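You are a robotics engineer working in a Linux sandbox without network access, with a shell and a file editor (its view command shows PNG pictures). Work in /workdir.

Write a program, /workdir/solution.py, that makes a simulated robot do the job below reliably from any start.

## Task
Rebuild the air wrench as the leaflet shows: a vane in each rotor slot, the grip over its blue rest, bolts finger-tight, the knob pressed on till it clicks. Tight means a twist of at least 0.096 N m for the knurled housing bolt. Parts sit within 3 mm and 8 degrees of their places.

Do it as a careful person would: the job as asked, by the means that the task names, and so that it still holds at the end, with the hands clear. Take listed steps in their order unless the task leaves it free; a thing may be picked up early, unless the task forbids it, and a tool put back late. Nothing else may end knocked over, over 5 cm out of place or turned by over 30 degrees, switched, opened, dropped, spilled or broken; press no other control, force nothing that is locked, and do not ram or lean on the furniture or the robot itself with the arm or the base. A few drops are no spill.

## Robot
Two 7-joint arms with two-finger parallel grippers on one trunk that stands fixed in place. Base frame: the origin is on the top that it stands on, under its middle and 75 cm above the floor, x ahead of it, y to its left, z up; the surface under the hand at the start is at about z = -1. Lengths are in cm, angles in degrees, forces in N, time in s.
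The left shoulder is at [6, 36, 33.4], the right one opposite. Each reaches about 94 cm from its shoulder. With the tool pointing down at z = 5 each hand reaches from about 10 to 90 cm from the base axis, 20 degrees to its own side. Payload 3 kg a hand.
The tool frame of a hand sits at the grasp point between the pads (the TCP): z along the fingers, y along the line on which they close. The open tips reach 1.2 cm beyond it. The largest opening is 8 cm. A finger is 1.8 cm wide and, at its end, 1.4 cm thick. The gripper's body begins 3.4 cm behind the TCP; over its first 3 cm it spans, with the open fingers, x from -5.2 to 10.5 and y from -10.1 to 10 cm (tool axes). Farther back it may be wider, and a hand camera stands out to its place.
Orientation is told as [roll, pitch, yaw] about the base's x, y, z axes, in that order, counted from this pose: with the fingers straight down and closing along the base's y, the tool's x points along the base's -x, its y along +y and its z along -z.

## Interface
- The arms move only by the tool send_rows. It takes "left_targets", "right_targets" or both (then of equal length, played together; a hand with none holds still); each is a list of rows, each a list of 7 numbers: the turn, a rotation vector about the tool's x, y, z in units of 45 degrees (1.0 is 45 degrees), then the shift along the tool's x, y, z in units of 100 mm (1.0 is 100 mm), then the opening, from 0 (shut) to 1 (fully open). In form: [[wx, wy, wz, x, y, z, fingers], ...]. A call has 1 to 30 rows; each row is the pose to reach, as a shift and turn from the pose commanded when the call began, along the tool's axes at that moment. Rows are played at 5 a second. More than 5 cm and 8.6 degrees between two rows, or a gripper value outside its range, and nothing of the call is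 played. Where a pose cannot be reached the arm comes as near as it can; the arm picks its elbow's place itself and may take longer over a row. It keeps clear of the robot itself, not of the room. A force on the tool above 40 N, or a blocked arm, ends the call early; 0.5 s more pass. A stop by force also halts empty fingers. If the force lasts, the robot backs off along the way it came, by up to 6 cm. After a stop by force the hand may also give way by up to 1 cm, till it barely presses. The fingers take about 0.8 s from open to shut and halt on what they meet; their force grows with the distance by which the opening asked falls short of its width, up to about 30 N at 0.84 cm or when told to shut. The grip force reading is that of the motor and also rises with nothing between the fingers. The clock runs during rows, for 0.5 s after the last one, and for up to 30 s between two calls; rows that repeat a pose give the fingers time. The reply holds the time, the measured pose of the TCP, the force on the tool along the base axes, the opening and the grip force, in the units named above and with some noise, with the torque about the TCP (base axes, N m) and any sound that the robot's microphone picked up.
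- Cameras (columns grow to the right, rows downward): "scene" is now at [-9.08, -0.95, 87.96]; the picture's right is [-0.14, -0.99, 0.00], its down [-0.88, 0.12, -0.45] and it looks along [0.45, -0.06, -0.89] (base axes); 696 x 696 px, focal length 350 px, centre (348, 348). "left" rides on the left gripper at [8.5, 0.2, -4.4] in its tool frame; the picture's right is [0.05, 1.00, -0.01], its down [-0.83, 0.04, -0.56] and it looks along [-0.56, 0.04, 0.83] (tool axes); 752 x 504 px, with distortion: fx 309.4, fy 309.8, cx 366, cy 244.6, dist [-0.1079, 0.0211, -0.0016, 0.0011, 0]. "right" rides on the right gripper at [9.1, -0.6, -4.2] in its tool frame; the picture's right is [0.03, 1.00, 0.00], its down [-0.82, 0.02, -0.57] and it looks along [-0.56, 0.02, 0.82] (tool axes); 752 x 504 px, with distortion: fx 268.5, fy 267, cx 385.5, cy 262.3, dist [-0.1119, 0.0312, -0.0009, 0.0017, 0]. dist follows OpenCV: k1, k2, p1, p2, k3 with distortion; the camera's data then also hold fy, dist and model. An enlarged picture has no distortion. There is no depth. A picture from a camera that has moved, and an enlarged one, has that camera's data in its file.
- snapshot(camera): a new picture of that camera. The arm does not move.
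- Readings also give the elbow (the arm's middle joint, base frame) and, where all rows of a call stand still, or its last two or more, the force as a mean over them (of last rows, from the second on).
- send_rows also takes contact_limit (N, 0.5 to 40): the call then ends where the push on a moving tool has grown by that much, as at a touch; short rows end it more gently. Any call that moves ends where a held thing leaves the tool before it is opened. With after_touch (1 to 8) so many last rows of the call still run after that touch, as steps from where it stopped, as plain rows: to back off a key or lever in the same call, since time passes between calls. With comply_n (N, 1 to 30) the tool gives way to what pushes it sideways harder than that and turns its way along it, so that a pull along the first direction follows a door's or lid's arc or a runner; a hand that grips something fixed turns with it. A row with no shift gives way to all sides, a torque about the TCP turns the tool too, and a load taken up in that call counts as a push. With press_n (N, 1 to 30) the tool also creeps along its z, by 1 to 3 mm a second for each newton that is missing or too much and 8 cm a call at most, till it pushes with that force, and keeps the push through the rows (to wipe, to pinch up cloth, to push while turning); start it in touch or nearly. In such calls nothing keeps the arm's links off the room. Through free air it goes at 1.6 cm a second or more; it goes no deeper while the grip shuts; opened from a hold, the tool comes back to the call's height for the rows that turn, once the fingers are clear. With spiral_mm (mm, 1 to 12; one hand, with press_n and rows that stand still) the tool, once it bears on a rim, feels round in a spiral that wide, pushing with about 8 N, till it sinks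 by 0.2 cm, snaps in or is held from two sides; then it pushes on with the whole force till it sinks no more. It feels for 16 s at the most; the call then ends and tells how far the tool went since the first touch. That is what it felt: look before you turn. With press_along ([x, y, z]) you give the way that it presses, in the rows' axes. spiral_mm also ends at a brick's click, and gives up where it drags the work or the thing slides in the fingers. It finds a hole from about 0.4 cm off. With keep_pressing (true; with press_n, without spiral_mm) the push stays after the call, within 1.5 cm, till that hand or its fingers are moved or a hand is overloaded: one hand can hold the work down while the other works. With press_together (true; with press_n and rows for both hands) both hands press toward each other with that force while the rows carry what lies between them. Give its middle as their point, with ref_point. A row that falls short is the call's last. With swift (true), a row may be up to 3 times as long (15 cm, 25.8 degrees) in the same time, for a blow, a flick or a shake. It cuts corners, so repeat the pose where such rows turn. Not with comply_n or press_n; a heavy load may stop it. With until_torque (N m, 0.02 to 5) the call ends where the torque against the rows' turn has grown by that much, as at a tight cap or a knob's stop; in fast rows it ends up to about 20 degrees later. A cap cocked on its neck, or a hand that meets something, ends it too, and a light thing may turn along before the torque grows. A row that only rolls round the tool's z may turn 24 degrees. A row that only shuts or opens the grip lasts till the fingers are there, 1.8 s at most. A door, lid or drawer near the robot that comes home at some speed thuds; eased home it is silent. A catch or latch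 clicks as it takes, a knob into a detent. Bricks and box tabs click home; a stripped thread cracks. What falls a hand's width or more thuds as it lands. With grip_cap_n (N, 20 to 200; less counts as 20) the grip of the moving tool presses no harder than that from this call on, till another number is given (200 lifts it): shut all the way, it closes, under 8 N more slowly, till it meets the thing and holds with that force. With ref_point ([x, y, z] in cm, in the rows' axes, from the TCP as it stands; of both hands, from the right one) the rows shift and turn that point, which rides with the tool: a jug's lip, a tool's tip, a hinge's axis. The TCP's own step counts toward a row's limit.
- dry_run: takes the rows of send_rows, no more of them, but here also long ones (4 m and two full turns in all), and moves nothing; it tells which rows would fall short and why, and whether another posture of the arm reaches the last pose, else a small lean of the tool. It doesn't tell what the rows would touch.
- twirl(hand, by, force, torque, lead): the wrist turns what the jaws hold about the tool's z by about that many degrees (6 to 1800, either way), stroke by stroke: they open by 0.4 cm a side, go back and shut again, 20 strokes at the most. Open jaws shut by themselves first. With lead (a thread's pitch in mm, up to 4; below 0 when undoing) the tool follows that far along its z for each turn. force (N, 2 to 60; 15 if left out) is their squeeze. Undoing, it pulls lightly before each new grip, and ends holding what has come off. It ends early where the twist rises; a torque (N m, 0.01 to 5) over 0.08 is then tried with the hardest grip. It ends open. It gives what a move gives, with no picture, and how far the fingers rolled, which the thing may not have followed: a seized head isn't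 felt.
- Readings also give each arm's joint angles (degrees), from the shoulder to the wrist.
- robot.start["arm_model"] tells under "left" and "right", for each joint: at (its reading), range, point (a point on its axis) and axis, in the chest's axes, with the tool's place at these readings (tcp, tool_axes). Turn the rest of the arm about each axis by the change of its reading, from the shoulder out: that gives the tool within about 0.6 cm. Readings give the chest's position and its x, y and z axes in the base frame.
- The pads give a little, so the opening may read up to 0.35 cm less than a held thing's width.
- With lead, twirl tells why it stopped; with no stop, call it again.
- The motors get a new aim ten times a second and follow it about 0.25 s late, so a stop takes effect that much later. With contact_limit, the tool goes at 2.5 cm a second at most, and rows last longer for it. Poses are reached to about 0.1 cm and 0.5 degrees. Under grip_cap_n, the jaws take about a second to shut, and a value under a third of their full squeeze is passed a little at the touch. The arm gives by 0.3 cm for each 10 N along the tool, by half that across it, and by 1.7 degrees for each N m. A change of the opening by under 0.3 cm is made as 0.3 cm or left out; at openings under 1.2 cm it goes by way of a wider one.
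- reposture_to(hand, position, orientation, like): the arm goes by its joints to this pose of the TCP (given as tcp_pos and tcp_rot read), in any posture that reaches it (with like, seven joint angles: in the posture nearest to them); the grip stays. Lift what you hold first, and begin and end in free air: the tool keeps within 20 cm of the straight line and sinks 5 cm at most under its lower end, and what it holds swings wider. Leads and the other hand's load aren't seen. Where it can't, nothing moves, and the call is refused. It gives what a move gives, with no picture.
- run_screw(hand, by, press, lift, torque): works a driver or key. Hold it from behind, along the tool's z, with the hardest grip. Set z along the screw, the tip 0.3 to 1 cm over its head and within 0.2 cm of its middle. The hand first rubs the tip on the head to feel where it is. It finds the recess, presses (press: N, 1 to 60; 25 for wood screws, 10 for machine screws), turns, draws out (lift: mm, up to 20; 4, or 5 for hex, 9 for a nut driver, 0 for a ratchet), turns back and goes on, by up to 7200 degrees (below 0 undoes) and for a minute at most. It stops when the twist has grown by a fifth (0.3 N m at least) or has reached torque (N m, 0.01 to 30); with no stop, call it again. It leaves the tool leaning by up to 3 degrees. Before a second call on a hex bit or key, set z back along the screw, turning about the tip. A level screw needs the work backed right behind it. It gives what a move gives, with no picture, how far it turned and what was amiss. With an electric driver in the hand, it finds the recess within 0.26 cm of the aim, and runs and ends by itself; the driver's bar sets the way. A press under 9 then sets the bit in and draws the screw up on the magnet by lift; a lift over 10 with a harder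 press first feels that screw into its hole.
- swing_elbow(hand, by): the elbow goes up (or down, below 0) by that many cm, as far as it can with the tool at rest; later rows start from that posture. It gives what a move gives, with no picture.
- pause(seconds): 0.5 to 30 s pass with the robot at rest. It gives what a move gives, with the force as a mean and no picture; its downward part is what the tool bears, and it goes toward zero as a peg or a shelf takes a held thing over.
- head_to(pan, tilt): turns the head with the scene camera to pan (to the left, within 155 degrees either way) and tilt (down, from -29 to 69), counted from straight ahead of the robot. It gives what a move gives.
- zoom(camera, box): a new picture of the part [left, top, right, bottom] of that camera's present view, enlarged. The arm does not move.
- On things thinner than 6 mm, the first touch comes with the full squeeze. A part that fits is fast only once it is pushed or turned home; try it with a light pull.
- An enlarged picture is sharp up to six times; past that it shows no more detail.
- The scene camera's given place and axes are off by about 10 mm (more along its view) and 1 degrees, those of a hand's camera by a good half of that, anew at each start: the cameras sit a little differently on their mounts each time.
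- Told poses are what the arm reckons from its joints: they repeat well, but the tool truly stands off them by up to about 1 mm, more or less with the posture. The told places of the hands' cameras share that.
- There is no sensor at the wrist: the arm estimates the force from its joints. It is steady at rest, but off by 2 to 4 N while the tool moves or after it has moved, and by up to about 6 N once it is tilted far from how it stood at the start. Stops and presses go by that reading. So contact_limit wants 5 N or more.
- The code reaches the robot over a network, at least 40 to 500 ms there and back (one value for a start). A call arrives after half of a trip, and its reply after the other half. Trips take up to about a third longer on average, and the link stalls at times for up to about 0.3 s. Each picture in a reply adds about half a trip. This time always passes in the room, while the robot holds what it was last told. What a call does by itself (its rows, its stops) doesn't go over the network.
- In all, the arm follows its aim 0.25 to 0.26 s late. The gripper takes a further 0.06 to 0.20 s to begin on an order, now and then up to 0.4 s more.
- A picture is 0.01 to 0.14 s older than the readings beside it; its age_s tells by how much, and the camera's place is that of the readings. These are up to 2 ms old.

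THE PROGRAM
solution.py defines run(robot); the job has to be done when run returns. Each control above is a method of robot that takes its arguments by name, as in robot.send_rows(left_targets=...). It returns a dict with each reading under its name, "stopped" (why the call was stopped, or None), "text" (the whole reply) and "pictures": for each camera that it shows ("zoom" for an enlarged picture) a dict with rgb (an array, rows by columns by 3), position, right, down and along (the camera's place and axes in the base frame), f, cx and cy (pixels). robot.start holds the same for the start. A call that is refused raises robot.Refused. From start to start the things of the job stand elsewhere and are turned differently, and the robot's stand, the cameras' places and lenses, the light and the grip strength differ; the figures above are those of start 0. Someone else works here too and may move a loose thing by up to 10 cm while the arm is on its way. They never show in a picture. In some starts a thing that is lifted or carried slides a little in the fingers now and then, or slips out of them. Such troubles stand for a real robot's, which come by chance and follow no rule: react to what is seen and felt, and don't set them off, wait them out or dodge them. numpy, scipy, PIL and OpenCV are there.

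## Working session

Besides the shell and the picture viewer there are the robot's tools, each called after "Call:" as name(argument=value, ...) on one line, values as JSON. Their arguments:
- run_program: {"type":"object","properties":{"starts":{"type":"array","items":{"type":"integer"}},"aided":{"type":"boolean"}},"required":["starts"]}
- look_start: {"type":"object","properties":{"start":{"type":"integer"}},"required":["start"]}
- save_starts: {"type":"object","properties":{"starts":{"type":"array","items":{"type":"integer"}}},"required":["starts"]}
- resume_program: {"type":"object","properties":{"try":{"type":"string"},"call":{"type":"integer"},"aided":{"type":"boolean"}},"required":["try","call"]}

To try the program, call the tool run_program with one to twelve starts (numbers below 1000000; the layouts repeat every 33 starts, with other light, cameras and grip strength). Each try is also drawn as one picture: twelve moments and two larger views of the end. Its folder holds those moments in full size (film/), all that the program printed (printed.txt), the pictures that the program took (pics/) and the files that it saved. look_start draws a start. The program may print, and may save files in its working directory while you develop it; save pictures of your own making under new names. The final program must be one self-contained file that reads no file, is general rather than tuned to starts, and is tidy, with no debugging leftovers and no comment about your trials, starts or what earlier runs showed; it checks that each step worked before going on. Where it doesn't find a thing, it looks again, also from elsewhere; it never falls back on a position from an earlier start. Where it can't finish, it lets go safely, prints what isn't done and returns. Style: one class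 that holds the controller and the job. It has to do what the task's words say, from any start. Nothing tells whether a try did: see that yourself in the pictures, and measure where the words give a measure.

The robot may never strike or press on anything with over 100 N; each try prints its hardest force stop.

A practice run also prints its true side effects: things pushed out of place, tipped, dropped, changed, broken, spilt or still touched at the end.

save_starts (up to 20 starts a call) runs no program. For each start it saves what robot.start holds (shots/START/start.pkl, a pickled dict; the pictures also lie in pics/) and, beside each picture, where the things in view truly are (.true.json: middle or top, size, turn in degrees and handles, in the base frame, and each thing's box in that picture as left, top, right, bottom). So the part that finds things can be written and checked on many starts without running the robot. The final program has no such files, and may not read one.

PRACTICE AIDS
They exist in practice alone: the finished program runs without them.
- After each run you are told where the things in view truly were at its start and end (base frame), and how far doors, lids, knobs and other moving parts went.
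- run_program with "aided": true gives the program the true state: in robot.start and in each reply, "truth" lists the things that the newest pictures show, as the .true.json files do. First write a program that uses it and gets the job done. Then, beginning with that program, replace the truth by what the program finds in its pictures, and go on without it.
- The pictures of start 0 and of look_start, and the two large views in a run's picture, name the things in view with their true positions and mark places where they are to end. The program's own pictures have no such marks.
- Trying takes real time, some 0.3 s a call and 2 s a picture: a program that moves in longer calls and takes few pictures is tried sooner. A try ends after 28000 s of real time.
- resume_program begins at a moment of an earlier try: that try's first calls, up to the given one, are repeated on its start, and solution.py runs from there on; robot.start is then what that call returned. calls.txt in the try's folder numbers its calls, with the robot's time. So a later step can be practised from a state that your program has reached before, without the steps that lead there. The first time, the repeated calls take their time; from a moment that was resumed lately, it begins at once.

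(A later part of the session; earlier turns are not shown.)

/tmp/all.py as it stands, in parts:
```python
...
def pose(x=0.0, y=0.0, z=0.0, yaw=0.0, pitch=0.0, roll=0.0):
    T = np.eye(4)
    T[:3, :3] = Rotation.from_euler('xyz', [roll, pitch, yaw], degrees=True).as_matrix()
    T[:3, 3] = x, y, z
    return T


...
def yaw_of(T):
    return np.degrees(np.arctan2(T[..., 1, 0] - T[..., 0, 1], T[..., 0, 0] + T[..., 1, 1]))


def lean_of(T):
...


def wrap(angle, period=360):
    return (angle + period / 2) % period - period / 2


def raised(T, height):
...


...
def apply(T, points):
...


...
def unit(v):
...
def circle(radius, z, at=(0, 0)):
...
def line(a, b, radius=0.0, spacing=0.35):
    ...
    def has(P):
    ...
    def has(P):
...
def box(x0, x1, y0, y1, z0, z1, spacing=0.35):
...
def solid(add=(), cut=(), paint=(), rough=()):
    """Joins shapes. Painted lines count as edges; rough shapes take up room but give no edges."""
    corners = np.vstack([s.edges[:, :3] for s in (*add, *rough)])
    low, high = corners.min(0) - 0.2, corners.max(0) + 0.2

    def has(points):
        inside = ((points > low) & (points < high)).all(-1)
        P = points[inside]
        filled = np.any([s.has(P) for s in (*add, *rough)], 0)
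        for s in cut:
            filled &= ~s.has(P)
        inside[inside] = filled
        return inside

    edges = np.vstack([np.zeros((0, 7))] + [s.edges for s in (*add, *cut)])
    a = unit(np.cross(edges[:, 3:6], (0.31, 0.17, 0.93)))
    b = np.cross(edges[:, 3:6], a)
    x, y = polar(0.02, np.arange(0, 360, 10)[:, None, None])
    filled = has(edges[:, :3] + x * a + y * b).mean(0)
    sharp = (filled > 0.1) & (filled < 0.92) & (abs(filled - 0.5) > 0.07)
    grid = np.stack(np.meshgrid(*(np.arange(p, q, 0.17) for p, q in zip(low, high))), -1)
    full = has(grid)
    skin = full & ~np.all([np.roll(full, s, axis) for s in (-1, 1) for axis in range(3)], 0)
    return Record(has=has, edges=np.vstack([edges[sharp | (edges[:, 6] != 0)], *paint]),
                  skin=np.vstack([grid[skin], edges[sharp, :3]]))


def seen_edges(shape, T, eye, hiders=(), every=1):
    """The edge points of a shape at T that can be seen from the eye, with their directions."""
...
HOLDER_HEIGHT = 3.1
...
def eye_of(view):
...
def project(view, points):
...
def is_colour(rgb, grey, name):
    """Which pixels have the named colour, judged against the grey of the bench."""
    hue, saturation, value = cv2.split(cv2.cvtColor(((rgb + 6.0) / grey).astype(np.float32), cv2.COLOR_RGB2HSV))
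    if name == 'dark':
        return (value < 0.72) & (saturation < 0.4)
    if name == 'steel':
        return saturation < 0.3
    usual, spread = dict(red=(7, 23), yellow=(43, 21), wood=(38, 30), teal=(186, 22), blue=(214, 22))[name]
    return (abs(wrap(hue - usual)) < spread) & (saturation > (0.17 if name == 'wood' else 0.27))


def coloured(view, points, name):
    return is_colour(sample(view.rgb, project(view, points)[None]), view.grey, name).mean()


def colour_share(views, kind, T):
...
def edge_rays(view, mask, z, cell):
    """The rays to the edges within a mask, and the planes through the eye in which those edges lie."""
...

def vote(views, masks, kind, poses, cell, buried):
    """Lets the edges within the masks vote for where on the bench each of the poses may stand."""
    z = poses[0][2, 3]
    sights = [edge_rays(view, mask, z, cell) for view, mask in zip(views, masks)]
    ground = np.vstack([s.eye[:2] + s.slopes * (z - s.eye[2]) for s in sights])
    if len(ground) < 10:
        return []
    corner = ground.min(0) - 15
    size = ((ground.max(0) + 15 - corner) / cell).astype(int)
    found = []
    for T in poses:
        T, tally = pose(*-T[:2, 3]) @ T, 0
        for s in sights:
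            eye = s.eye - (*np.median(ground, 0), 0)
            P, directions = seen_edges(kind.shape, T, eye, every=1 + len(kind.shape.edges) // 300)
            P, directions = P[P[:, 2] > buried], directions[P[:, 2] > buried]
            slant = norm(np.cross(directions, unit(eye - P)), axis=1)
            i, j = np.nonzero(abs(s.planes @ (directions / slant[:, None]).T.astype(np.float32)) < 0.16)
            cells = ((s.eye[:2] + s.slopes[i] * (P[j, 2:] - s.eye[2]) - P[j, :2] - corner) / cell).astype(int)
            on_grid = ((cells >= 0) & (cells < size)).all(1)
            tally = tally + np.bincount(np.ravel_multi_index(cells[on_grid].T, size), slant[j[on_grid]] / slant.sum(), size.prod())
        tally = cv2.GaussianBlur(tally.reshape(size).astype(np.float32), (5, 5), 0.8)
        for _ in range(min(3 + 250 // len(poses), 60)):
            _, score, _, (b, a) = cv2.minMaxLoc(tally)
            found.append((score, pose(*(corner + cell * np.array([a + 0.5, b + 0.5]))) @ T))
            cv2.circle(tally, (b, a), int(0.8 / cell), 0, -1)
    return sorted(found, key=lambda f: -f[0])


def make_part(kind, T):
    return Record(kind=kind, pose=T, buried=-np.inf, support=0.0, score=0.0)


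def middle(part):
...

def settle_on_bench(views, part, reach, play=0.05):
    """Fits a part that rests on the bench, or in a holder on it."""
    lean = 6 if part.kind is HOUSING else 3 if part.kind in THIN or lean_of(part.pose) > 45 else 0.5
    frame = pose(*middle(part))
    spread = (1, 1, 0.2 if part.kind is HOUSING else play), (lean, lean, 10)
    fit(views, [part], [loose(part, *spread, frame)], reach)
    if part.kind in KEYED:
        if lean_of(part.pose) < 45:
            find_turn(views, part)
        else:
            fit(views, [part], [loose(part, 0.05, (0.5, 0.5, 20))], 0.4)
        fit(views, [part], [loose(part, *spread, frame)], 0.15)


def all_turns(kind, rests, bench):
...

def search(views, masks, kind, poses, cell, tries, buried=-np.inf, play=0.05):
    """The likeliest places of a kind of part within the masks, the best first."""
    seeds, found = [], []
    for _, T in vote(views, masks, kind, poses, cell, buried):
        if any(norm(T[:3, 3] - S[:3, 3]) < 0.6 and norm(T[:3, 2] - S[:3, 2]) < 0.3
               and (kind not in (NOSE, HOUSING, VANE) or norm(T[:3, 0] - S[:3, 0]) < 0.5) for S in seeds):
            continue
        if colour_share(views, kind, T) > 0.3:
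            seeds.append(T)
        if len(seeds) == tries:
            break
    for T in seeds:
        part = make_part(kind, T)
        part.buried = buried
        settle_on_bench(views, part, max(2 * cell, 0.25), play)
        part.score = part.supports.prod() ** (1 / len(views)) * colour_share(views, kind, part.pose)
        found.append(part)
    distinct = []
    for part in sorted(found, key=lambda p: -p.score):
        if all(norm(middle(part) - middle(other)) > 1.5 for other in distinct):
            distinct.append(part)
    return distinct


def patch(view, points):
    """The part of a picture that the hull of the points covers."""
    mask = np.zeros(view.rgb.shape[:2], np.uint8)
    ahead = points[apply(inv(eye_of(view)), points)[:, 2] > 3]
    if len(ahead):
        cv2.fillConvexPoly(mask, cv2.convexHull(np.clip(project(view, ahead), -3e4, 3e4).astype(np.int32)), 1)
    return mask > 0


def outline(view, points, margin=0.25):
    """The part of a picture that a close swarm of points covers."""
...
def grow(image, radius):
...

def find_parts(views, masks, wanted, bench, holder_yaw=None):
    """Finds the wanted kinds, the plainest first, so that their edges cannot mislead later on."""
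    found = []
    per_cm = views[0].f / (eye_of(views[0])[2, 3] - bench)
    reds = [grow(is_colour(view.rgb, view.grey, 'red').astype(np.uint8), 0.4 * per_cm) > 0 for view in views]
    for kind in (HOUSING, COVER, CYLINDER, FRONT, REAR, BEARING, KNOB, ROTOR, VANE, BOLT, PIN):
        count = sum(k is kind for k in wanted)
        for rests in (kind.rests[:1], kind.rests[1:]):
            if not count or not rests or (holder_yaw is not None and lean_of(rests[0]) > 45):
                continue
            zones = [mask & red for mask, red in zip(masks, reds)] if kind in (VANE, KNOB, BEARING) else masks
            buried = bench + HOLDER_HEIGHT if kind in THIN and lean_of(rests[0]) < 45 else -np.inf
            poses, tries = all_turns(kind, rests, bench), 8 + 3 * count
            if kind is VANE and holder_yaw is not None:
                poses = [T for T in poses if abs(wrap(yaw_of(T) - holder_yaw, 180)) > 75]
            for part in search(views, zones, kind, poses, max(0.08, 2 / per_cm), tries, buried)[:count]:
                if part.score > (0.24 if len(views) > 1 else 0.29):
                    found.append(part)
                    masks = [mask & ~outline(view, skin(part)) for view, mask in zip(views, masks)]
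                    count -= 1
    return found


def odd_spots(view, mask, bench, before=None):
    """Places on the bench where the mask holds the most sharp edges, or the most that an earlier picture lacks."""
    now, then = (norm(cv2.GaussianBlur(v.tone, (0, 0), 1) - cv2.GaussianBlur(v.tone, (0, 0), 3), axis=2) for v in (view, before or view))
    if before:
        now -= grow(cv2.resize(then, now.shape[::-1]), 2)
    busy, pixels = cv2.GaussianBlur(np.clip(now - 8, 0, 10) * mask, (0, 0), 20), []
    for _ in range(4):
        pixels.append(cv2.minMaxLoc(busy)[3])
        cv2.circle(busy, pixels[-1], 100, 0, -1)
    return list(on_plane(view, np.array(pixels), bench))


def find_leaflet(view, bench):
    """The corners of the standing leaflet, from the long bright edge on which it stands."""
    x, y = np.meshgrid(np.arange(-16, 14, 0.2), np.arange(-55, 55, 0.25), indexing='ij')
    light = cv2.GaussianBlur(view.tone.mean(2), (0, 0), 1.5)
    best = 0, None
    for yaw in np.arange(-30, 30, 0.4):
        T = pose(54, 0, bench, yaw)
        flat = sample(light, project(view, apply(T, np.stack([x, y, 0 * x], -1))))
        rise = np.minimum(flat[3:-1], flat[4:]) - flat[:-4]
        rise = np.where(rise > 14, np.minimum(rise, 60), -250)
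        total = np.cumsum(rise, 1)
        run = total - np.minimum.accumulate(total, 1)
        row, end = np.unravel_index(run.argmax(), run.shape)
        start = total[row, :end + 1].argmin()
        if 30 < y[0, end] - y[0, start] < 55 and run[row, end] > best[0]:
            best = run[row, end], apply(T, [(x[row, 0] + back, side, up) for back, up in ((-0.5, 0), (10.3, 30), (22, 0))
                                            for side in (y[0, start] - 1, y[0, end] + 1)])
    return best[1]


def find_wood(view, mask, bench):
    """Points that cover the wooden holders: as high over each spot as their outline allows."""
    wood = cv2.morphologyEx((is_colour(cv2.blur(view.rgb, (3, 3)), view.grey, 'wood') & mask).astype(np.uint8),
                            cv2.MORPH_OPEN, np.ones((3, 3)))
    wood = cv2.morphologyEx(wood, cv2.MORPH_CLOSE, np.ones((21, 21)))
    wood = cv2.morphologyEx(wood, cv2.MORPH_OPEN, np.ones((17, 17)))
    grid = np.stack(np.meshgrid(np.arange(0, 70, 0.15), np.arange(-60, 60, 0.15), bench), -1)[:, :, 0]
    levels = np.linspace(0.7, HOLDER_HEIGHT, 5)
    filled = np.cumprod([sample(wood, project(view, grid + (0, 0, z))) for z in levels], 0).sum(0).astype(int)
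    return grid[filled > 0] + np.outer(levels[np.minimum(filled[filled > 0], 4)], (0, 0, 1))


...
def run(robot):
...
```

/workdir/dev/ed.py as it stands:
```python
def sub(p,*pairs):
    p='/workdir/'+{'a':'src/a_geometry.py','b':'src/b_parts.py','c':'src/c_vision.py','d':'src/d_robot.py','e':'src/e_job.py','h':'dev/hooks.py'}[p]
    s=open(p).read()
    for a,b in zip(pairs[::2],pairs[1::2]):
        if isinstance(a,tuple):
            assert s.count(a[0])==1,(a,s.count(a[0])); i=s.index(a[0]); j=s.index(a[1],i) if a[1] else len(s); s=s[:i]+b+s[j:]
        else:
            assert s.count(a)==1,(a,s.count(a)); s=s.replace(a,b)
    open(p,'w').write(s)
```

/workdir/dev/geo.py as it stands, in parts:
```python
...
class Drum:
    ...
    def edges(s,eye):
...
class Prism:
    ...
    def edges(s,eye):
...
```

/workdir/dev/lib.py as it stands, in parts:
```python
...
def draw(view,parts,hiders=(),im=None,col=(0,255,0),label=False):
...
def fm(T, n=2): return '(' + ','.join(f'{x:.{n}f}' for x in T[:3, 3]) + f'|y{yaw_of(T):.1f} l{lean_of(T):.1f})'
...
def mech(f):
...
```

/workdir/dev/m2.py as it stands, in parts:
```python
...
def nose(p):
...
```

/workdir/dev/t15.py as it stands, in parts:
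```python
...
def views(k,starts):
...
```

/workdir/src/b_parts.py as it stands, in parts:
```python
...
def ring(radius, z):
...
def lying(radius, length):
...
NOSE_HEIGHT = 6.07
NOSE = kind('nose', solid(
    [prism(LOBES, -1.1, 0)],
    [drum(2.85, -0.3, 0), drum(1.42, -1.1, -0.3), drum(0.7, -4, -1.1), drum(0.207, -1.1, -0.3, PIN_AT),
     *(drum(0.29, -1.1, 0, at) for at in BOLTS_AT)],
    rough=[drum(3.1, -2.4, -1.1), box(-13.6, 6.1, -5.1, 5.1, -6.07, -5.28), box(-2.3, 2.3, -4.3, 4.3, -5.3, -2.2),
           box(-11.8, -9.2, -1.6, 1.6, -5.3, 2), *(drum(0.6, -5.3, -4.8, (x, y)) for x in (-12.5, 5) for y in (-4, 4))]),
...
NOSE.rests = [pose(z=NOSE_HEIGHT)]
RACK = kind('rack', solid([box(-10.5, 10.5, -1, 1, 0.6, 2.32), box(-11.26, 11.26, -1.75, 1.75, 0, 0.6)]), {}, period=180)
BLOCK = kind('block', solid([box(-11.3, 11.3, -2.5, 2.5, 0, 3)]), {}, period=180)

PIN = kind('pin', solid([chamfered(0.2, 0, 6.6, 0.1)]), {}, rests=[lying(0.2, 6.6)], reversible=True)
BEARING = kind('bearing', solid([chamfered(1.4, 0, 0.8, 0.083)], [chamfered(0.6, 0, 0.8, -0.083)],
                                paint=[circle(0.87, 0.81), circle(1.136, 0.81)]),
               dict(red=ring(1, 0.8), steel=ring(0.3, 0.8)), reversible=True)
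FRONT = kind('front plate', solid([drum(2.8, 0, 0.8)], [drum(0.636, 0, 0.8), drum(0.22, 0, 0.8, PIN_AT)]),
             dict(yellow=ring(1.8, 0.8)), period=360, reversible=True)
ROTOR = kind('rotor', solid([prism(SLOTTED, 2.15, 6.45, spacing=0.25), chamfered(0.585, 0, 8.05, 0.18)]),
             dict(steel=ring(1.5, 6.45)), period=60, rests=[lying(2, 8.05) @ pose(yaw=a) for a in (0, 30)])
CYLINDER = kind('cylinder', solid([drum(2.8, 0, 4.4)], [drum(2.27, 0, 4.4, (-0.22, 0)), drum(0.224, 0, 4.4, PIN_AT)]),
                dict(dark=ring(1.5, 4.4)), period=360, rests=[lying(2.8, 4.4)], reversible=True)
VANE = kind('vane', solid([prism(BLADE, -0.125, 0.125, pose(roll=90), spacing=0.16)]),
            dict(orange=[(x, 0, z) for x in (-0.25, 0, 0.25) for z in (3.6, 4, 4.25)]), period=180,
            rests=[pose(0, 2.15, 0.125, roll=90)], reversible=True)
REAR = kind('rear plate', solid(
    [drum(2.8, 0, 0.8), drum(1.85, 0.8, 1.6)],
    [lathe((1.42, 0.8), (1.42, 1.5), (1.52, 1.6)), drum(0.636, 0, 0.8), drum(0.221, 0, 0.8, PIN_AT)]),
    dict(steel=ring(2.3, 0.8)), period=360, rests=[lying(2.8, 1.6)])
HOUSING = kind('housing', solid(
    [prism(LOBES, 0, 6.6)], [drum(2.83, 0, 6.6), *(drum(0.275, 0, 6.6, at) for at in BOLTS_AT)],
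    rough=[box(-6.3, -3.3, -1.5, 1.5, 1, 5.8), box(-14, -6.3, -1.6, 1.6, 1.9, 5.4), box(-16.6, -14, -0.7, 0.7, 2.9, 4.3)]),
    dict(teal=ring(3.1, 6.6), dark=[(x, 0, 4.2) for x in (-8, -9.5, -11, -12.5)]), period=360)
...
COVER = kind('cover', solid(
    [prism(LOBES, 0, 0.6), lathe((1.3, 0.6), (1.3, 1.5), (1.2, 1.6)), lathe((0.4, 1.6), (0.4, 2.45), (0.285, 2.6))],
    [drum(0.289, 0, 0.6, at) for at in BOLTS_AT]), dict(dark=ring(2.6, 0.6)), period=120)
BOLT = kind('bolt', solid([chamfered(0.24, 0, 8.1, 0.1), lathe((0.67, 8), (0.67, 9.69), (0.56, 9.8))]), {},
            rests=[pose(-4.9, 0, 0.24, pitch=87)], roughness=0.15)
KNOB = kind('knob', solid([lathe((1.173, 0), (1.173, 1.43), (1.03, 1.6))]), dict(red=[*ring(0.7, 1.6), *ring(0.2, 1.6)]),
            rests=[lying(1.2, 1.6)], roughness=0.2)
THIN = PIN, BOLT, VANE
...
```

```bash
cd /workdir; ls runs/032_start1 | grep -v '^o\|^w\|^c0' | tr '\n' ' '; echo; cat dev/t14.py | head -40; cat dev/t15.py | head -40; cat dev/t12.py; cat dev/an; cat dev/lg; free -m; df -h /workdir | tail -1
```

```text
calls.txt f0059.pkl f0074.pkl f0092.pkl f0103.pkl f0114.pkl f0121.pkl f0155.pkl f0758.pkl f0784.pkl f0792.pkl f0803.pkl f0809.pkl f0815.pkl f0824.pkl f0831.pkl f0838.pkl f0857.pkl f0864.pkl f0870.pkl f0881.pkl f0890.pkl f0903.pkl f0909.pkl f0920.pkl f0927.pkl f0933.pkl f0942.pkl f0955.pkl f0966.pkl f0980.pkl f0986.pkl f0993.pkl f1001.pkl f1009.pkl f1021.pkl f1030.pkl f1038.pkl f1052.pkl f1062.pkl f1076.pkl f1086.pkl f1094.pkl f1100.pkl f1108.pkl f1115.pkl f1128.pkl f1142.pkl f1152.pkl f1161.pkl f1168.pkl f1174.pkl f1183.pkl f1194.pkl f1208.pkl f1221.pkl f1230.pkl f1238.pkl f1245.pkl f1252.pkl f1259.pkl f1267.pkl f1281.pkl f1290.pkl f1299.pkl f1309.pkl f1318.pkl f1326.pkl f1338.pkl f1347.pkl f1355.pkl f1362.pkl f1372.pkl f1378.pkl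 f1385.pkl f1388.pkl f1395.pkl f1399.pkl film film.png log.txt pics printed.txt s00_231.3.pkl s00_293.2.pkl s01_438.5.pkl s02_525.8.pkl s03_642.6.pkl s04_746.3.pkl s05_845.7.pkl s06_925.0.pkl s07_1003.5.pkl s08_1079.8.pkl s09_1178.0.pkl s10_1260.5.pkl s10_1355.1.pkl s10_1410.9.pkl solution.py 
from lib import *
for d in sorted(glob.glob('../runs/032_start*')+glob.glob('../runs/031_start[0468]')):
    fs=sorted(glob.glob(d+'/s00*'))
    if not fs: continue
    m=mech(fs[0]); N=inv(m.nose.pose)
    v=np.array(sorted([list(apply(N@p.pose,(0,0,4))) for p in m.spare if p.kind is VANE])); b=np.array(sorted([list(apply(N@p.pose,(0,0,3))) for p in m.spare if p.kind in (BOLT,PIN)]))
    w=apply(N,m.wood); w=w[w[:,2]>-4]; r=w[(w[:,0]<6)&(w[:,1]<-6)&(w[:,0]>-20)&(w[:,1]>-16)]; k=w[(w[:,0]>7)&(w[:,1]<-6)&(w[:,1]>-16)]
    pc=lambda a:np.percentile(a,[.3,99.7]).round(1)
    print(d[-7:],'vx',v[[0,1,4,5],0].round(1),'vy %.2f'%np.median(v[:,1]),'vz %.2f'%np.median(v[:,2]),'| bx',b[:,0].round(1),'by %.1f'%np.median(b[:,1]),'| rack',pc(r[:,0]),pc(r[:,1]),'blk',pc(k[:,0]),pc(k[:,1]))
from lib import *
def box_pts(b,eye):
    out=[]
    lo,hi=np.array(b[::2]),np.array(b[1::2])
    for ax in range(3):
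        o=[k for k in range(3) if k!=ax]
        for s in (0,1):
            for t in (0,1):
                p=np.zeros(3); p[o[0]]=(lo,hi)[s][o[0]]; p[o[1]]=(lo,hi)[t][o[1]]
                if (eye[o[0]]-p[o[0]])*(2*s-1)<0 and (eye[o[1]]-p[o[1]])*(2*t-1)<0: continue
                P=np.tile(p,(25,1)); P[:,ax]=np.linspace(lo[ax],hi[ax],27)[1:-1]; out.append((P,np.tile(np.eye(3)[ax],(25,1))))
    return np.vstack([o[0] for o in out]),np.vstack([o[1] for o in out])
def score(b,V):
    s=0
    for v,N in V:
        P,D=box_pts(b,apply(inv(N),eye_of(v)[:3,3])); uv=project(v,apply(N,P)); a=unit(project(v,apply(N,P+.01*D))-uv)[:,::-1]*(-1,1)*1.5
        A,B=sample(v.tone,(uv+a)[None]),sample(v.tone,(uv-a)[None]); c=norm(A-B,axis=2)*(np.minimum(A.min(2),B.min(2))>58); s+=(c/(c+20)).sum()
    return s
def views(k,starts):
    V=[]
    for s in starts:
        d=f'../runs/032_start{s}'; m=mech(d+'/s00*')
        for j in k: V+=[(v,m.nose.pose@pose(z=-NOSE_HEIGHT)) for v in found(sorted(glob.glob(d+'/f*.pkl'))[j])[0]]
    return V
def opt(b,V,r=.6):
    b=list(b)
    for it in range(3):
        for k in (5,2,3,0,1):
            xs=b[k]+np.arange(-r,r,.03)/(it+1); b[k]=xs[np.argmax([score(b[:k]+[x]+b[k+1:],V) for x in xs])]
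    print(np.round(b,2)); return b
def show(V,bs):
    out=[]
    for v,N in V:
        im=draw(v,[])
        for b in bs:
            for p in project(v,apply(N,box_pts(b,apply(inv(N),eye_of(v)[:3,3]))[0])): cv2.circle(im,tuple(int(c) for c in np.clip(p,-1e4,1e4)),2,(0,255,0),-1)
        k=520/max(im.shape); out.append(cv2.resize(im,None,fx=k,fy=k,interpolation=cv2.INTER_AREA))
    return out
m=mech('../runs/032_start1/s00*'); N=m.nose.pose@pose(z=-NOSE_HEIGHT); V=[(v,N) for v in found('../runs/032_start1/f0809.pkl')[0]]
b=opt((-11.7,-9.3,-1.5,1.5,.8,7.9),V,.5)
from lib import *
ims=[]
for f,k in (('032_start13/s18_266*',KNOB),('032_start14/s11_89*',REAR),('032_start15/s01_30*',ROTOR)):
    m=mech('../runs/'+f); p=[p for p in m.spare if p.kind is k][0]; rel=m.relief([p]); best=None
    for g,G in holds(p,True):
        H=p.pose@G
        if not len(H): continue
        sf=np.concatenate([hand_shortfalls(rel,h,g.opening)[0] for h in np.array_split(H,20)]); st=np.min([strain(h,H) for h in m.hands],0)
        print(k.name,g.width,len(G),'free',(sf<=0).sum(),'reach',np.isfinite(st).sum(),'both',((sf<=0)&np.isfinite(st)).sum(),'min sf',sf[np.isfinite(st)].min())
        j=np.where(np.isfinite(st),sf,99).argmin()
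        if best is None or sf[j]<best[0]: best=sf[j],H[j],g.opening
    print(fm(best[1]),m.leaflet[:2].round(1).tolist(), m.bench)
    im=mapim(m,p,best[1],best[2]); ov=cv2.imread(sorted(glob.glob('../runs/'+f.split('/')[0]+'/o*_find.jpg'))[0])
    ims.append(np.hstack([cv2.resize(im,(700,425)),cv2.resize(ov,(885,425),interpolation=cv2.INTER_AREA)]))
cv2.imwrite('../pics/t.png',np.vstack(ims))
#!/usr/bin/env python3
"""an RUNPREFIX [width] [max lines]: anomalies only"""
import sys,glob,re
W=int(sys.argv[2]) if len(sys.argv)>2 else 130; N=int(sys.argv[3]) if len(sys.argv)>3 else 14
for d in sorted(glob.glob(f'/workdir/runs/{sys.argv[1]}*'),key=lambda d:int(d.split('start')[-1])):
    step=''; L=open(d+'/log.txt').read().splitlines(); out={}
    for i,l in enumerate(L):
        if '=====' in l: w=l.split('=====')[1].split('wall')[0].split(); step=w[0][:4]+(w[-1] if w[-1].isdigit() else ''); continue
        if re.search('  dry |too hard|torque grew|show SLID|reposture|^ +raise|^LookupError|NOT SEATED housing|END',l): continue
        m=re.search(r'push (\d+)N left (\S+):',l)
        if re.search('TROUBLE|SLID|NOT SEATED|stopped in|ASIDE|REFUSED|NONE|Error|thud|out of reach|Stopped|NOTE',l) or m and int(m[1])<12 and float(m[2])>0.25 and step[:4] not in ('hous','make'):
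            l=re.sub(r'\s+',' ',l)
            for a,b in (('send_rows ',''),(r'stopped in row \d+ \(\w+ hand\): ',''),(r'the force on the tool passed its limit at (\d+).*',r'FORCE \1'),('the force on the tool changed.*','TOUCH'),(r'LookupError',''),(r"None \{'\w+ hand out of reach.*?\(row \d+:",'REACH'),(r' \{[^{}]*\} \[',' ['),(r' in nose \(.*?\)',''),(r'F \[.*?\] gap \S+','')): l=re.sub(a,b,l)
            out.setdefault(step+re.sub(r'[-\d.,]+','',l)[:28],[]).append(f'{step:6} '+l[:W])
    print('##',d.split('/')[-1],step,L[-1])
    for v in list(out.values())[:N]: print(v[0],f'x{len(v)}' if len(v)>1 else '')
#!/bin/bash
# lg run [width] : condensed log
grep -v "  dry \|calibrated\|^  File\|^    \|Traceback" /workdir/runs/$1/log.txt | cut -c1-${2:-230}
               total        used        free      shared  buff/cache   available
Mem:            3984         364        3480          13         376        3620
Swap:              0           0           0
/dev/vda        252G  7.7G   74G  10% /
```

```bash
cd /workdir; grep -h -B3 -A3 'left the tool' runs/032_start*/log.txt runs/031_start1/log.txt | cut -c1-230 | head -90
```

```text
[716 1286s] plan vane (27.69,15.08,-0.11|y10.1 l1.0) right cost 3.6 w0.25 pick (28.1,15.1,4.5|y-169.9 l1.0) put (36.7,-5.8,10.5|y54.0 l0.0) lift 1.61
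[722 1298s] close True (27.58,15.09,-0.22|y9.1 l0.9) chg (-0.10,0.03,-0.10|-0.6,0.4,-1.0) sup 0.52
[725 1301s] still True (-0.09,-0.08,-0.00|-0.0,0.0,-0.0) sup 0.39
[731 1313s]    send_rows right {} [35.55, -0.16, 16.84] F [1.5, 1.0, -0.7] gap 0.0 stopped in row 7 (right hand): the held thing left the tool; the commanded pose is now the measured one 
[736 1327s] let go at (1.31,-0.74,8.15|y-53.9 l0.1) F [1.7, 0.6, -2.1]
[739 1331s] TROUBLE LookupError('the vane is not in the fingers')
[745 1343s]    reposture_to left {'hand': 'left', 'position': [50.1655531769377, 52.07494673630643, 40.0], 'orientation': [0, 0, 0.0], 'like': [-20, -10, 0, 120, 0, 65, -20]} [50.12, 52.1, 39.93] F [-1.2, -2.6, 1.8] gap 7.98 None 
--
[777 1021s] plan bearing (12.58,17.42,-0.42|y-0.0 l0.1) right cost 4.7 w2.8 pick (12.6,17.4,1.3|y130.0 l19.9) put (36.4,-14.7,13.1|y119.9 l20.0) lift 0.51
[784 1033s] close True (12.46,17.38,-0.48|y-0.0 l0.1) chg (-0.11,-0.04,-0.07|-0.0,0.1,-0.0) sup 0.83
[787 1035s] still True (0.01,-0.01,-0.00|0.0,0.0,0.0) sup 0.83
[793 1042s]    send_rows right {} [12.41, 17.41, 5.25] F [0.9, -0.1, -1.1] gap 0.0 stopped in row 5 (right hand): the held thing left the tool; the commanded pose is now the measured one 
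[793 1044s] let go at (-32.31,-23.64,-2.13|y89.3 l0.2) F [0.9, -0.1, -1.1]
[796 1048s] TROUBLE LookupError('the bearing is not in the fingers')
[801 1053s]    reposture_to left {'hand': 'left', 'position': [50.1655531769377, 52.07494673630643, 40.0], 'orientation': [0, 0, 0.0], 'like': [-20, -10, 0, 120, 0, 65, -20]} [50.19, 52.12, 39.97] F [0.0, 0.3, -0.4] gap 8.0 None 
--
[594 810s] plan vane (25.01,-3.23,-0.36|y5.3 l1.8) left cost 2.6 w0.25 pick (25.2,-3.3,4.2|y-174.8 l10.8) put (35.7,-15.0,10.2|y0.4 l10.0) lift 1.15
[600 821s] close True (24.95,-3.36,-0.33|y2.3 l0.8) chg (-0.07,-0.12,0.04|-2.4,1.0,-3.0) sup 0.49
[603 823s] still True (0.01,-0.04,-0.00|0.0,0.0,0.0) sup 0.52
[606 827s]    send_rows left {} [25.25, -3.31, 8.27] F [1.7, -0.2, 1.1] gap 0.0 stopped in row 5 (left hand): the held thing left the tool; the commanded pose is now the measured one 
[606 828s] let go at (-12.26,-11.97,-1.50|y89.3 l0.8) F [1.7, -0.2, 1.1]
[609 832s] TROUBLE LookupError('the vane is not in the fingers')
[615 840s]    reposture_to right {'hand': 'right', 'position': [50.1655531769377, -52.07494673630643, 40.0], 'orientation': [0, 0, 0.0], 'like': [-20, -10, 0, 120, 0, 65, -20]} [50.18, -52.1, 40.04] F [-0.4, -0.5, 0.2] gap 7.96 No
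--
[958 1304s] plan bolt (27.73,-39.09,-0.94|y0.6 l1.4) right cost 3.2 w1.38 pick (28.1,-39.3,8.5|y-49.7 l31.0) put (37.7,-18.3,14.3|y93.0 l30.0) lift 0.00
[962 1313s] close True (27.78,-39.05,-0.75|y0.5 l1.1) chg (0.04,0.04,0.19|0.4,-0.5,-0.1) sup 0.38
[965 1314s] still True (-0.01,-0.00,-0.00|-0.0,-0.0,-0.0) sup 0.41
[968 1318s]    send_rows right {} [28.12, -39.35, 12.33] F [-1.1, 0.4, -2.4] gap 0.0 stopped in row 5 (right hand): the held thing left the tool; the commanded pose is now the measured one 
[968 1320s] let go at (23.54,-10.98,-2.25|y87.4 l0.8) F [-1.1, 0.4, -2.4]
[971 1324s] TROUBLE LookupError('the bolt is not in the fingers')
[977 1334s]    reposture_to left {'hand': 'left', 'position': [50.1655531769377, 52.07494673630643, 40.0], 'orientation': [0, 0, 0.0], 'like': [-20, -10, 0, 120, 0, 65, -20]} [50.17, 52.07, 39.95] F [1.1, 0.0, 2.2] gap 8.0 None 
--
[154 302s] plan pin (25.93,-19.14,-0.77|y-0.1 l2.0) right cost 1.7 w0.4 pick (25.8,-19.1,4.0|y59.7 l18.6) put (35.4,-1.3,8.9|y94.3 l20.0) lift 0.00
[157 308s] close True (25.76,-19.12,-0.85|y0.0 l1.2) chg (-0.17,0.01,-0.08|-0.1,0.8,0.1) sup 0.71
[160 310s] still True (0.02,0.03,-0.00|0.0,0.0,-0.0) sup 0.63
[165 316s]    send_rows right {} [31.86, -9.28, 11.04] F [-1.3, -1.6, 0.1] gap 0.0 stopped in row 11 (right hand): the held thing left the tool; the commanded pose is now the measured one 
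[167 322s] let go at (2.45,0.04,2.95|y144.8 l0.2) F [-2.7, -0.9, -1.1]
[170 326s] TROUBLE LookupError('the pin is not in the fingers')
[176 335s]    reposture_to left {'hand': 'left', 'position': [50.1655531769377, 52.07494673630643, 40.0], 'orientation': [0, 0, 0.0], 'like': [-20, -10, 0, 120, 0, 65, -20]} [50.17, 52.07, 40.01] F [-3.0, -1.6, 1.6] gap 8.01 None 
--
[231 399s] plan front plate (45.91,-4.06,-0.65|y61.8 l0.4) right cost 4.8 w5.6 pick (45.7,-4.1,0.8|y-163.2 l20.4) put (37.4,-14.2,6.6|y49.5 l20.0) lift 0.26
[235 406s] close True (45.79,-4.01,-0.64|y61.9 l0.4) chg (-0.01,0.14,0.01|-0.0,0.1,0.2) sup 0.77
[238 408s] still True (0.02,0.01,0.00|0.0,0.0,-0.0) sup 0.74
[244 414s]    send_rows right {} [45.55, -4.12, 4.81] F [0.3, -0.1, -1.1] gap 0.97 stopped in row 5 (right hand): the held thing left the tool; the commanded pose is now the measured one 
[244 416s] let go at (-9.65,9.31,-2.09|y147.4 l0.4) F [0.3, -0.1, -1.1]
[247 420s] TROUBLE LookupError('the front plate is not in the fingers')
[252 426s]    reposture_to left {'hand': 'left', 'position': [50.1655531769377, 52.07494673630643, 40.0], 'orientation': [0, 0, 0.0], 'like': [-20, -10, 0, 120, 0, 65, -20]} [50.16, 52.1, 40.01] F [0.1, 0.8, 1.6] gap 7.99 None 
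--
[387 608s] plan cylinder (47.97,14.64,-0.67|y157.6 l0.6) left cost 1.1 w5.6 pick (47.9,14.6,3.3|y7.6 l0.6) put (37.3,-14.4,9.9|y124.1 l0.0) lift 0.00
[393 617s] close True (47.75,14.69,-0.65|y157.7 l0.2) chg (0.22,0.04,0.02|0.3,-0.5,0.1) sup 0.76
[396 620s] still True (0.04,0.04,-0.00|0.0,-0.0,0.0) sup 0.66
[402 629s]    send_rows left {} [41.17, -3.68, 12.52] F [0.3, 0.8, -1.1] gap 0.0 stopped in row 13 (left hand): the held thing left the tool; the commanded pose is now the measured one 
[402 633s] TROUBLE LookupError('the arm did not get to the wrench with the cylinder')
[405 639s] let go at (-28.14,12.81,-3.11|y-116.9 l0.2) F [1.0, 1.0, -0.1]
[408 643s] TROUBLE LookupError('the cylinder is not in the fingers')
--
[391 636s] plan vane (25.69,-23.11,0.53|y-13.3 l1.9) left cost 4.4 w0.25 pick (25.5,-22.9,5.1|y-13.4 l11.0) put (38.7,-21.1,11.2|y129.7 l10.0) lift 1.60
[398 650s] close True (25.63,-22.68,0.81|y-6.8 l0.5) chg (-0.17,0.39,0.29|2.0,-0.7,6.5) sup 0.32
[401 652s] still True (-0.01,-0.14,0.00|-0.0,0.0,0.0) sup 0.24
[404 658s]    send_rows left {} [25.38, -22.66, 8.9] F [-1.1, 0.8, -1.4] gap 0.0 stopped in row 6 (left hand): the held thing left the tool; the commanded pose is now the measured one 
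[404 660s] let go at (1.54,-12.13,-1.80|y76.6 l0.4) F [-1.1, 0.8, -1.4]
[407 664s] TROUBLE LookupError('the vane is not in the fingers')
[412 671s]    reposture_to right {'hand': 'right', 'position': [50.1655531769377, -52.07494673630643, 40.0], 'orientation': [0, 0, 0.0], 'like': [-20, -10, 0, 120, 0, 65, -20]} [50.15, -52.07, 40.02] F [1.8, 1.1, 0.0] gap 8.0 None
--
[623 787s] plan vane (27.66,14.96,-0.17|y-171.4 l2.0) right cost 4.2 w0.25 pick (28.1,15.2,4.4|y-171.4 l2.0) put (36.8,-5.8,10.5|y54.3 l0.0) lift 1.51
[630 798s] close True (27.58,15.15,-0.16|y-172.3 l2.5) chg (0.05,-0.20,0.02|-3.9,-0.5,-0.9) sup 0.45
[632 800s] still True (0.04,0.00,-0.00|-0.0,0.0,0.0) sup 0.44
[638 810s]    send_rows right {} [36.09, 0.74, 15.99] F [0.8, -0.1, -1.4] gap 0.0 stopped in row 10 (right hand): the held thing left the tool; the commanded pose is now the measured one 
[643 822s] let go at (1.31,-0.68,7.44|y126.4 l0.2) F [2.3, -1.3, 0.4]
[646 826s] TROUBLE LookupError('the vane is not in the fingers')
[653 841s] ===== vane 10 wall 1076
```

```bash
cd /workdir/dev; cat > e4.py <<'EOF'
from ed import sub
sub('a',
"""    return Record(has=has, edges=np.vstack([edges[sharp | (edges[:, 6] != 0)], *paint]),
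                  skin=np.vstack([grid[skin], edges[sharp, :3]]))""",
"""    return Record(has=has, edges=np.vstack([edges[sharp | (edges[:, 6] != 0)], *paint]),
                  skin=np.vstack([grid[skin], edges[sharp, :3], *(s.edges[:, :3] for s in rough)]))""")
sub('b',
"period=360, rests=[lying(2.8, 1.6)])", "period=360, rests=[pose(z=2.73, pitch=77)])",
"dict(dark=ring(2.6, 0.6)), period=120)", "dict(dark=ring(2.6, 0.6)), period=120, rests=[pose(z=3.2, pitch=-70)])",
"box(-11.26, 11.26, -1.75, 1.75, 0, 0.6)]), {}, period=180)", "box(-11.26, 11.26, -1.75, 1.75, 0, 0.6)]),\n            dict(wood=[(x, 0, 1) for x in range(-10, 11)]), period=180)",
"solid([box(-11.3, 11.3, -2.5, 2.5, 0, 3)]), {}, period=180)", "solid([box(-11.3, 11.3, -2.5, 2.5, 0, 3)]), RACK.colours, period=180)",
)
sub('c',
"cv2.cvtColor(((rgb + 6.0) / grey).astype(np.float32), cv2.COLOR_RGB2HSV))", "cv2.cvtColor((rgb + np.float32(6)) / np.float32(grey), cv2.COLOR_RGB2HSV))",
("    usual, spread = dict(red=", "\n\ndef coloured"),
"""    usual, spread, least = dict(red=(7, 23, 0.27), orange=(22, 24, 0.42), yellow=(43, 21, 0.27), wood=(38, 30, 0.17),
                                teal=(186, 22, 0.27), blue=(214, 22, 0.27))[name]
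    return (abs(wrap(hue - usual)) < spread) & (saturation > least)
""",
("def vote(views", "def make_part"),
'''def vote(views, masks, kind, poses, cell, buried, play):
    """Lets the edges within the masks vote for where over the bench each of the poses may be.

    With much play in height, each picture votes by itself, and the height is where the pictures agree.
    """
    z, margin = poses[0][2, 3], norm(kind.shape.edges[:, :3], axis=1).max() + 1
    sights = [edge_rays(view, mask, z, cell) for view, mask in zip(views, masks)]
    ground = np.vstack([s.eye[:2] + s.slopes * (z - s.eye[2]) for s in sights])
    if len(ground) < 10:
        return []
    corner, centre = ground.min(0) - margin, np.median(ground, 0)
    size = ((ground.max(0) + margin - corner) / cell).astype(int)

    def tally(sight, T):
        eye = sight.eye - (*centre, 0)
        P, directions = seen_edges(kind.shape, T, eye, every=1 + len(kind.shape.edges) // 300)
        P, directions = P[P[:, 2] > buried], directions[P[:, 2] > buried]
        slant = norm(np.cross(directions, unit(eye - P)), axis=1)
        i, j = np.nonzero(abs(sight.planes @ (directions / slant[:, None]).T.astype(np.float32)) < 0.16)
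        cells = ((sight.eye[:2] + sight.slopes[i] * (P[j, 2:] - sight.eye[2]) - P[j, :2] - corner) / cell).astype(int)
        on_grid = ((cells >= 0) & (cells < size)).all(1)
        votes = np.bincount(np.ravel_multi_index(cells[on_grid].T, size), slant[j[on_grid]] / slant.sum(), size.prod())
        return cv2.GaussianBlur(votes.reshape(size).astype(np.float32), (5, 5), 0.8)

    def peaks(votes):
        for _ in range(min(3 + 250 // len(poses), 60)):
            _, score, _, (b, a) = cv2.minMaxLoc(votes)
            yield score, corner + cell * np.array([a + 0.5, b + 0.5])
            cv2.circle(votes, (b, a), int(0.8 / cell), 0, -1)

    def votes_for(places, level, eye, votes):
        spots = eye[:2] + (places - eye)[:, :2] * (eye[2] - level) / (eye[2] - places[:, 2:])
        return votes[tuple(np.clip((spots - corner) / cell, 0, size - 1).astype(int).T)]

    found = []
    for T in poses:
        x, y, level = apply(T, (0, 0, kind.height / 2))
        T = pose(-x, -y) @ T
        tallies = [tally(sight, T) for sight in sights]
        if play < 1 or len(views) == 1:
            found += [(score, pose(*spot) @ T) for score, spot in peaks(sum(tallies))]
            continue
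        for sight, votes in zip(sights, tallies):
            for _, spot in peaks(votes.copy()):
                ray = sight.eye - (*spot, level)
                places = (*spot, level) + np.outer(np.arange(-play, play, cell / 2), ray / ray[2])
                scores = np.prod([votes_for(places, level, s.eye, v) for s, v in zip(sights, tallies)], 0)
                found.append((scores.max(), pose(*places[scores.argmax()] - (0, 0, level)) @ T))
    return sorted(found, key=lambda f: -f[0])


''',
("def settle_on_bench", "    frame = pose(*middle(part))"),
'''def settle(views, part, reach, play):
    """Fits a part that rests on the bench or on something else. With much play in height, it may also lean any way."""
    lean = 10 if play >= 1 and len(views) > 1 else 6 if part.kind is HOUSING else 3 if part.kind in THIN or lean_of(part.pose) > 3 else 0.5
''',
("def search(views", "def patch("),
'''def tumbles(kind, height):
    """Poses that point every way, with their middle at that height."""
    step, poses = 9 if kind in THIN else 15, []
    spins = range(0, kind.period, 20 if kind is not VANE else 30) if kind in (VANE, ROTOR, COVER, HOUSING) else (0,)
    for lean in range(0, 91 if kind.reversible else 181, step):
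        for yaw in np.linspace(0, 360, int(360 / step * np.sin(np.radians(lean))) + 1, endpoint=False):
            poses += [pose(z=height, yaw=yaw, pitch=lean) @ pose(z=-kind.height / 2, yaw=spin) for spin in spins]
    return poses


def search(views, masks, kind, poses, cell, tries, buried=-np.inf, play=0.05, likelihood=lambda part: 1):
    """The likeliest places of a kind of part within the masks, the best first."""
    seeds, found = [], []
    for _, T in vote(views, masks, kind, poses, cell, buried, play)[:1500]:
        if any(norm(T[:3, 3] - S[:3, 3]) < 0.6 and norm(T[:3, 2] - S[:3, 2]) < 0.3
               and (kind not in (NOSE, HOUSING, VANE) or norm(T[:3, 0] - S[:3, 0]) < 0.3) for S in seeds):
            continue
        if colour_share(views, kind, T) > 0.3 and likelihood(make_part(kind, T)):
            seeds.append(T)
        if len(seeds) == tries:
            break
    for T in seeds:
        part = make_part(kind, T)
        part.buried = buried
        settle(views, part, max(2 * cell, 0.25, 0.4 * (play >= 1)), play)
        part.score = part.supports.prod() ** (1 / len(views)) * colour_share(views, kind, part.pose) * likelihood(part)
        found.append(part)
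    distinct = []
    for part in sorted(found, key=lambda p: -p.score):
        if all(norm(middle(part) - middle(other)) > 1.5 for other in distinct):
            distinct.append(part)
    return distinct


''',
("def find_parts(", "def odd_spots"),
'''def zones_of(kind, views, masks, bench):
    """The masks, cut down to the colour that a kind of part has."""
    for name in {'red', 'orange', 'wood'} & set(kind.colours):
        masks = [mask & (grow(is_colour(view.rgb, view.grey, name).astype(np.uint8), 0.4 * view.f / (eye_of(view)[2, 3] - bench)) > 0)
                 for view, mask in zip(views, masks)]
    return masks


def find_parts(views, masks, wanted, bench, holder=None):
    """Finds the wanted kinds on the bench or in a holder, the plainest first, so that their edges cannot mislead later on."""
    found = []
    cell = max(0.08, 2 * (eye_of(views[0])[2, 3] - bench) / views[0].f)
    for kind in (BLOCK, RACK, HOUSING, COVER, CYLINDER, FRONT, REAR, BEARING, KNOB, ROTOR, VANE, BOLT, PIN):
        count = sum(k is kind for k in wanted)
        for rests in (kind.rests[:1], [] if holder else kind.rests[1:]):
            if not count or not rests:
                continue
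            poses, buried = all_turns(kind, rests, bench), bench + holder.kind.height + 0.1 if holder else -np.inf
            if kind is VANE and holder:
                poses = [raised(T, 0.55) for T in poses if abs(wrap(yaw_of(T) - yaw_of(holder.pose), 180)) > 75]
            for part in search(views, zones_of(kind, views, masks, bench), kind, poses, cell, 8 + 3 * count, buried)[:count]:
                if part.score > (0.24 if len(views) > 1 else 0.29):
                    found.append(part)
                    masks = [mask & ~outline(view, skin(part)) for view, mask in zip(views, masks)]
                    count -= 1
    return found


def find_stray(views, masks, kind, bench, likelihood):
    """Finds a part that may lie on the bench, lean on something or lie on top of it."""
    zones, found = zones_of(kind, views, masks, bench), []
    on_top = [T for level in np.arange(5.7, 14, 2.4) for T in all_turns(kind, kind.rests, bench + level)]
    for poses, play in ((all_turns(kind, kind.rests, bench), 0.05), (tumbles(kind, bench + 1.3), 1.3),
                        (tumbles(kind, bench + 3.7) + on_top, 1.3)):
        found += search(views, zones, kind, poses, 0.12, 14, play=play, likelihood=likelihood)
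        if any(part.score > 0.55 for part in found):
            break
    return sorted(found, key=lambda part: -part.score)[:1]


''',
("            best = run[row, end], apply(T, [(x[row, 0] + back", "    return best[1]"),
'''            width = y[0, end] - y[0, start]
            best = run[row, end], apply(T, [(x[row, 0] + back * width, side, up * width)
                                            for back, up in ((-0.008, 0), (0.23, 0.65), (0.475, 0))
                                            for side in (y[0, start] - 0.5, y[0, end] + 0.5)])
''',
"    levels = np.linspace(0.7, HOLDER_HEIGHT, 5)", "    levels = np.linspace(0.7, 3.1, 5)",
'"""Points that cover the wooden holders: as high', '"""Points that cover the wooden things: as high',
)
EOF
python3 e4.py
cat > t16.py <<'EOF'
from lib import *
for d in sorted(glob.glob('../runs/032_start*')+glob.glob('../runs/031_start[0468]')):
    fs=sorted(glob.glob(d+'/s00*'))
    if not fs: continue
    m=mech(fs[0]); N=inv(m.nose.pose@pose(z=-NOSE_HEIGHT))
    vs,ms,w,b,_=found(sorted(glob.glob(d+'/f*.pkl'))[0]); t=time.time()
    r=find_parts(vs,ms,[RACK,BLOCK],b)
    print(d[-7:],' '.join(f'{p.kind.name[:3]}{fm(N@p.pose)}{p.score:.2f}' for p in r),'%.1fs'%(time.time()-t))
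EOF
python3 t16.py
```

```text
_start0 blo(22.12,-11.04,0.03|y179.9 l0.5)0.68 rac(-7.00,-12.02,0.00|y-179.9 l0.2)0.55 2.4s
_start4 blo(21.91,-11.01,-0.02|y-180.0 l0.7)0.65 rac(-7.04,-11.89,-0.01|y179.9 l0.3)0.52 2.3s
_start6 blo(21.92,-10.93,-0.02|y-179.9 l0.6)0.76 rac(-6.98,-11.88,-0.02|y-180.0 l0.3)0.54 3.5s
_start8 blo(21.53,-10.91,0.00|y-180.0 l1.4)0.66 rac(-6.75,-11.91,0.00|y-179.8 l0.1)0.63 3.3s
_start1 blo(22.06,-10.93,0.01|y-180.0 l0.5)0.82 rac(-7.29,-12.04,-0.01|y179.8 l0.2)0.44 2.8s
start10 blo(21.85,-11.04,-0.02|y-179.9 l0.8)0.57 rac(-7.10,-11.96,-0.00|y-179.8 l0.4)0.55 2.7s
start11 blo(19.90,-10.91,0.00|y-179.8 l0.5)0.62 rac(-6.94,-11.94,-0.01|y-179.9 l0.4)0.51 2.4s
start12 blo(21.89,-10.97,-0.02|y-179.9 l0.6)0.77 rac(-6.96,-11.93,-0.01|y179.6 l0.3)0.47 2.7s
start13 blo(22.86,-11.03,-0.00|y179.9 l0.6)0.56 rac(-8.05,-11.88,-0.02|y179.8 l0.4)0.50 2.9s
start14 blo(21.89,-10.97,-0.05|y-179.8 l0.8)0.76 rac(-6.65,-11.90,-0.01|y179.4 l0.2)0.44 3.0s
start15 blo(22.06,-10.95,0.03|y-179.9 l0.5)0.73 rac(-6.99,-11.95,-0.01|y-179.8 l0.2)0.56 2.3s
_start2 blo(21.83,-11.09,-0.01|y179.9 l0.8)0.71 rac(-7.08,-11.87,-0.02|y179.7 l0.2)0.54 2.9s
_start3 blo(21.94,-10.83,-0.01|y-179.7 l0.7)0.76 rac(-6.93,-11.92,-0.01|y-179.8 l0.4)0.55 2.8s
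_start7 blo(22.02,-10.94,-0.05|y-179.6 l1.2)0.70 rac(-7.14,-12.01,0.01|y-179.6 l0.1)0.44 2.6s
_start9 blo(21.87,-10.94,-0.02|y-179.8 l0.8)0.72 rac(-7.05,-11.90,-0.02|y-179.9 l0.5)0.56 2.9s
```

```bash
cd /workdir/dev; python3 - <<'EOF'
from ed import sub
sub('b',("RACK = kind('rack'","\nPIN = kind"),
"""RACK = wooden('rack', 10.5, 1, 2.32, box(-11.26, 11.26, -1.75, 1.75, 0, 0.6))
BLOCK = wooden('block', 11.3, 2.5, 3)
""",
"""PIN_AT = (2.42, 0)""",
'''def wooden(name, x, y, z, *foot):
    """A bar on the bench. Its ends are drawn more densely, since they alone fix it lengthwise."""
    ends = [line((end, -y, z + 0.01), (end, y, z + 0.01), spacing=y / 25) for end in (-x, x)]
    return kind(name, solid([box(-x, x, -y, y, 0, z), *foot], paint=ends), dict(wood=[(at, 0, z) for at in range(-10, 11)]), 180)


PIN_AT = (2.42, 0)''')
EOF
python3 t16.py
```

```text
_start0 blo(22.12,-11.05,0.04|y179.9 l0.7)0.64 rac(-7.01,-12.04,0.05|y-179.9 l0.3)0.57 3.1s
_start4 blo(21.89,-11.01,-0.02|y-179.9 l0.7)0.59 rac(-7.03,-11.88,-0.06|y-180.0 l0.6)0.53 3.5s
_start6 blo(21.91,-10.93,-0.03|y-179.9 l0.6)0.72 rac(-7.02,-11.85,-0.10|y-179.7 l1.2)0.55 3.0s
_start8 blo(22.05,-11.11,-0.02|y-178.7 l1.2)0.48 rac(-7.09,-11.92,0.02|y-179.8 l0.0)0.58 3.0s
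_start1 blo(22.06,-10.93,0.02|y180.0 l0.6)0.81 rac(-6.94,-12.02,-0.03|y179.5 l0.8)0.51 2.9s
start10 blo(21.84,-11.04,-0.03|y-179.9 l0.9)0.52 rac(-7.12,-11.97,0.00|y-179.9 l0.5)0.58 3.1s
start11 blo(21.94,-11.98,0.10|y179.5 l2.0)0.51 rac(-7.08,-11.96,0.06|y-179.4 l1.0)0.47 3.3s
start12 blo(21.83,-11.00,0.04|y179.5 l1.2)0.76 rac(-6.93,-11.95,0.02|y179.7 l0.6)0.52 2.7s
start13 blo(21.89,-11.02,-0.01|y179.9 l0.6)0.64 rac(-8.06,-11.87,-0.04|y180.0 l0.6)0.48 2.9s
start14 blo(21.86,-10.96,-0.06|y-179.8 l0.9)0.72 rac(-6.97,-11.93,-0.05|y179.5 l0.2)0.50 2.9s
start15 blo(22.06,-10.95,0.03|y-180.0 l0.6)0.66 rac(-6.98,-12.01,-0.05|y179.6 l0.5)0.58 2.9s
_start2 blo(21.02,-11.09,0.01|y179.5 l0.6)0.53 rac(-7.08,-11.84,-0.08|y-179.8 l1.3)0.54 2.9s
_start3 blo(21.94,-10.83,-0.01|y-179.6 l0.8)0.75 rac(-6.82,-11.92,0.01|y-179.5 l0.6)0.53 2.8s
_start7 blo(22.00,-10.94,-0.05|y-179.6 l1.2)0.69 rac(-7.14,-12.08,0.08|y179.8 l0.7)0.50 3.2s
_start9 blo(21.86,-10.94,-0.02|y-179.8 l0.8)0.69 rac(-7.06,-11.89,-0.03|y-179.7 l0.6)0.57 3.0s
```

```bash
cd /workdir/dev; cat > t17.py <<'EOF'
from lib import *
ims=[]
for s in (11,2,13):
    d=f'../runs/032_start{s}'
    vs,ms,w,b,_=found(sorted(glob.glob(d+'/f*.pkl'))[0])
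    r=find_parts(vs,ms,[RACK,BLOCK],b); im=draw(vs[0],r); z=zones_of(RACK,vs,ms,b)[0]
    im[(grow(z.astype('u1'),1)>0)&~z]=(255,0,0)
    uv=project(vs[0],np.vstack([skin(p) for p in r])); a=np.maximum(uv.min(0)-60,0).astype(int); c=im[a[1]:a[1]+290,a[0]:a[0]+900]
    ims.append(cv2.copyMakeBorder(c,0,290-c.shape[0],0,900-c.shape[1],0))
cv2.imwrite('../pics/t.png',np.vstack(ims))
EOF
python3 t17.py
```

```text
(no output)
```

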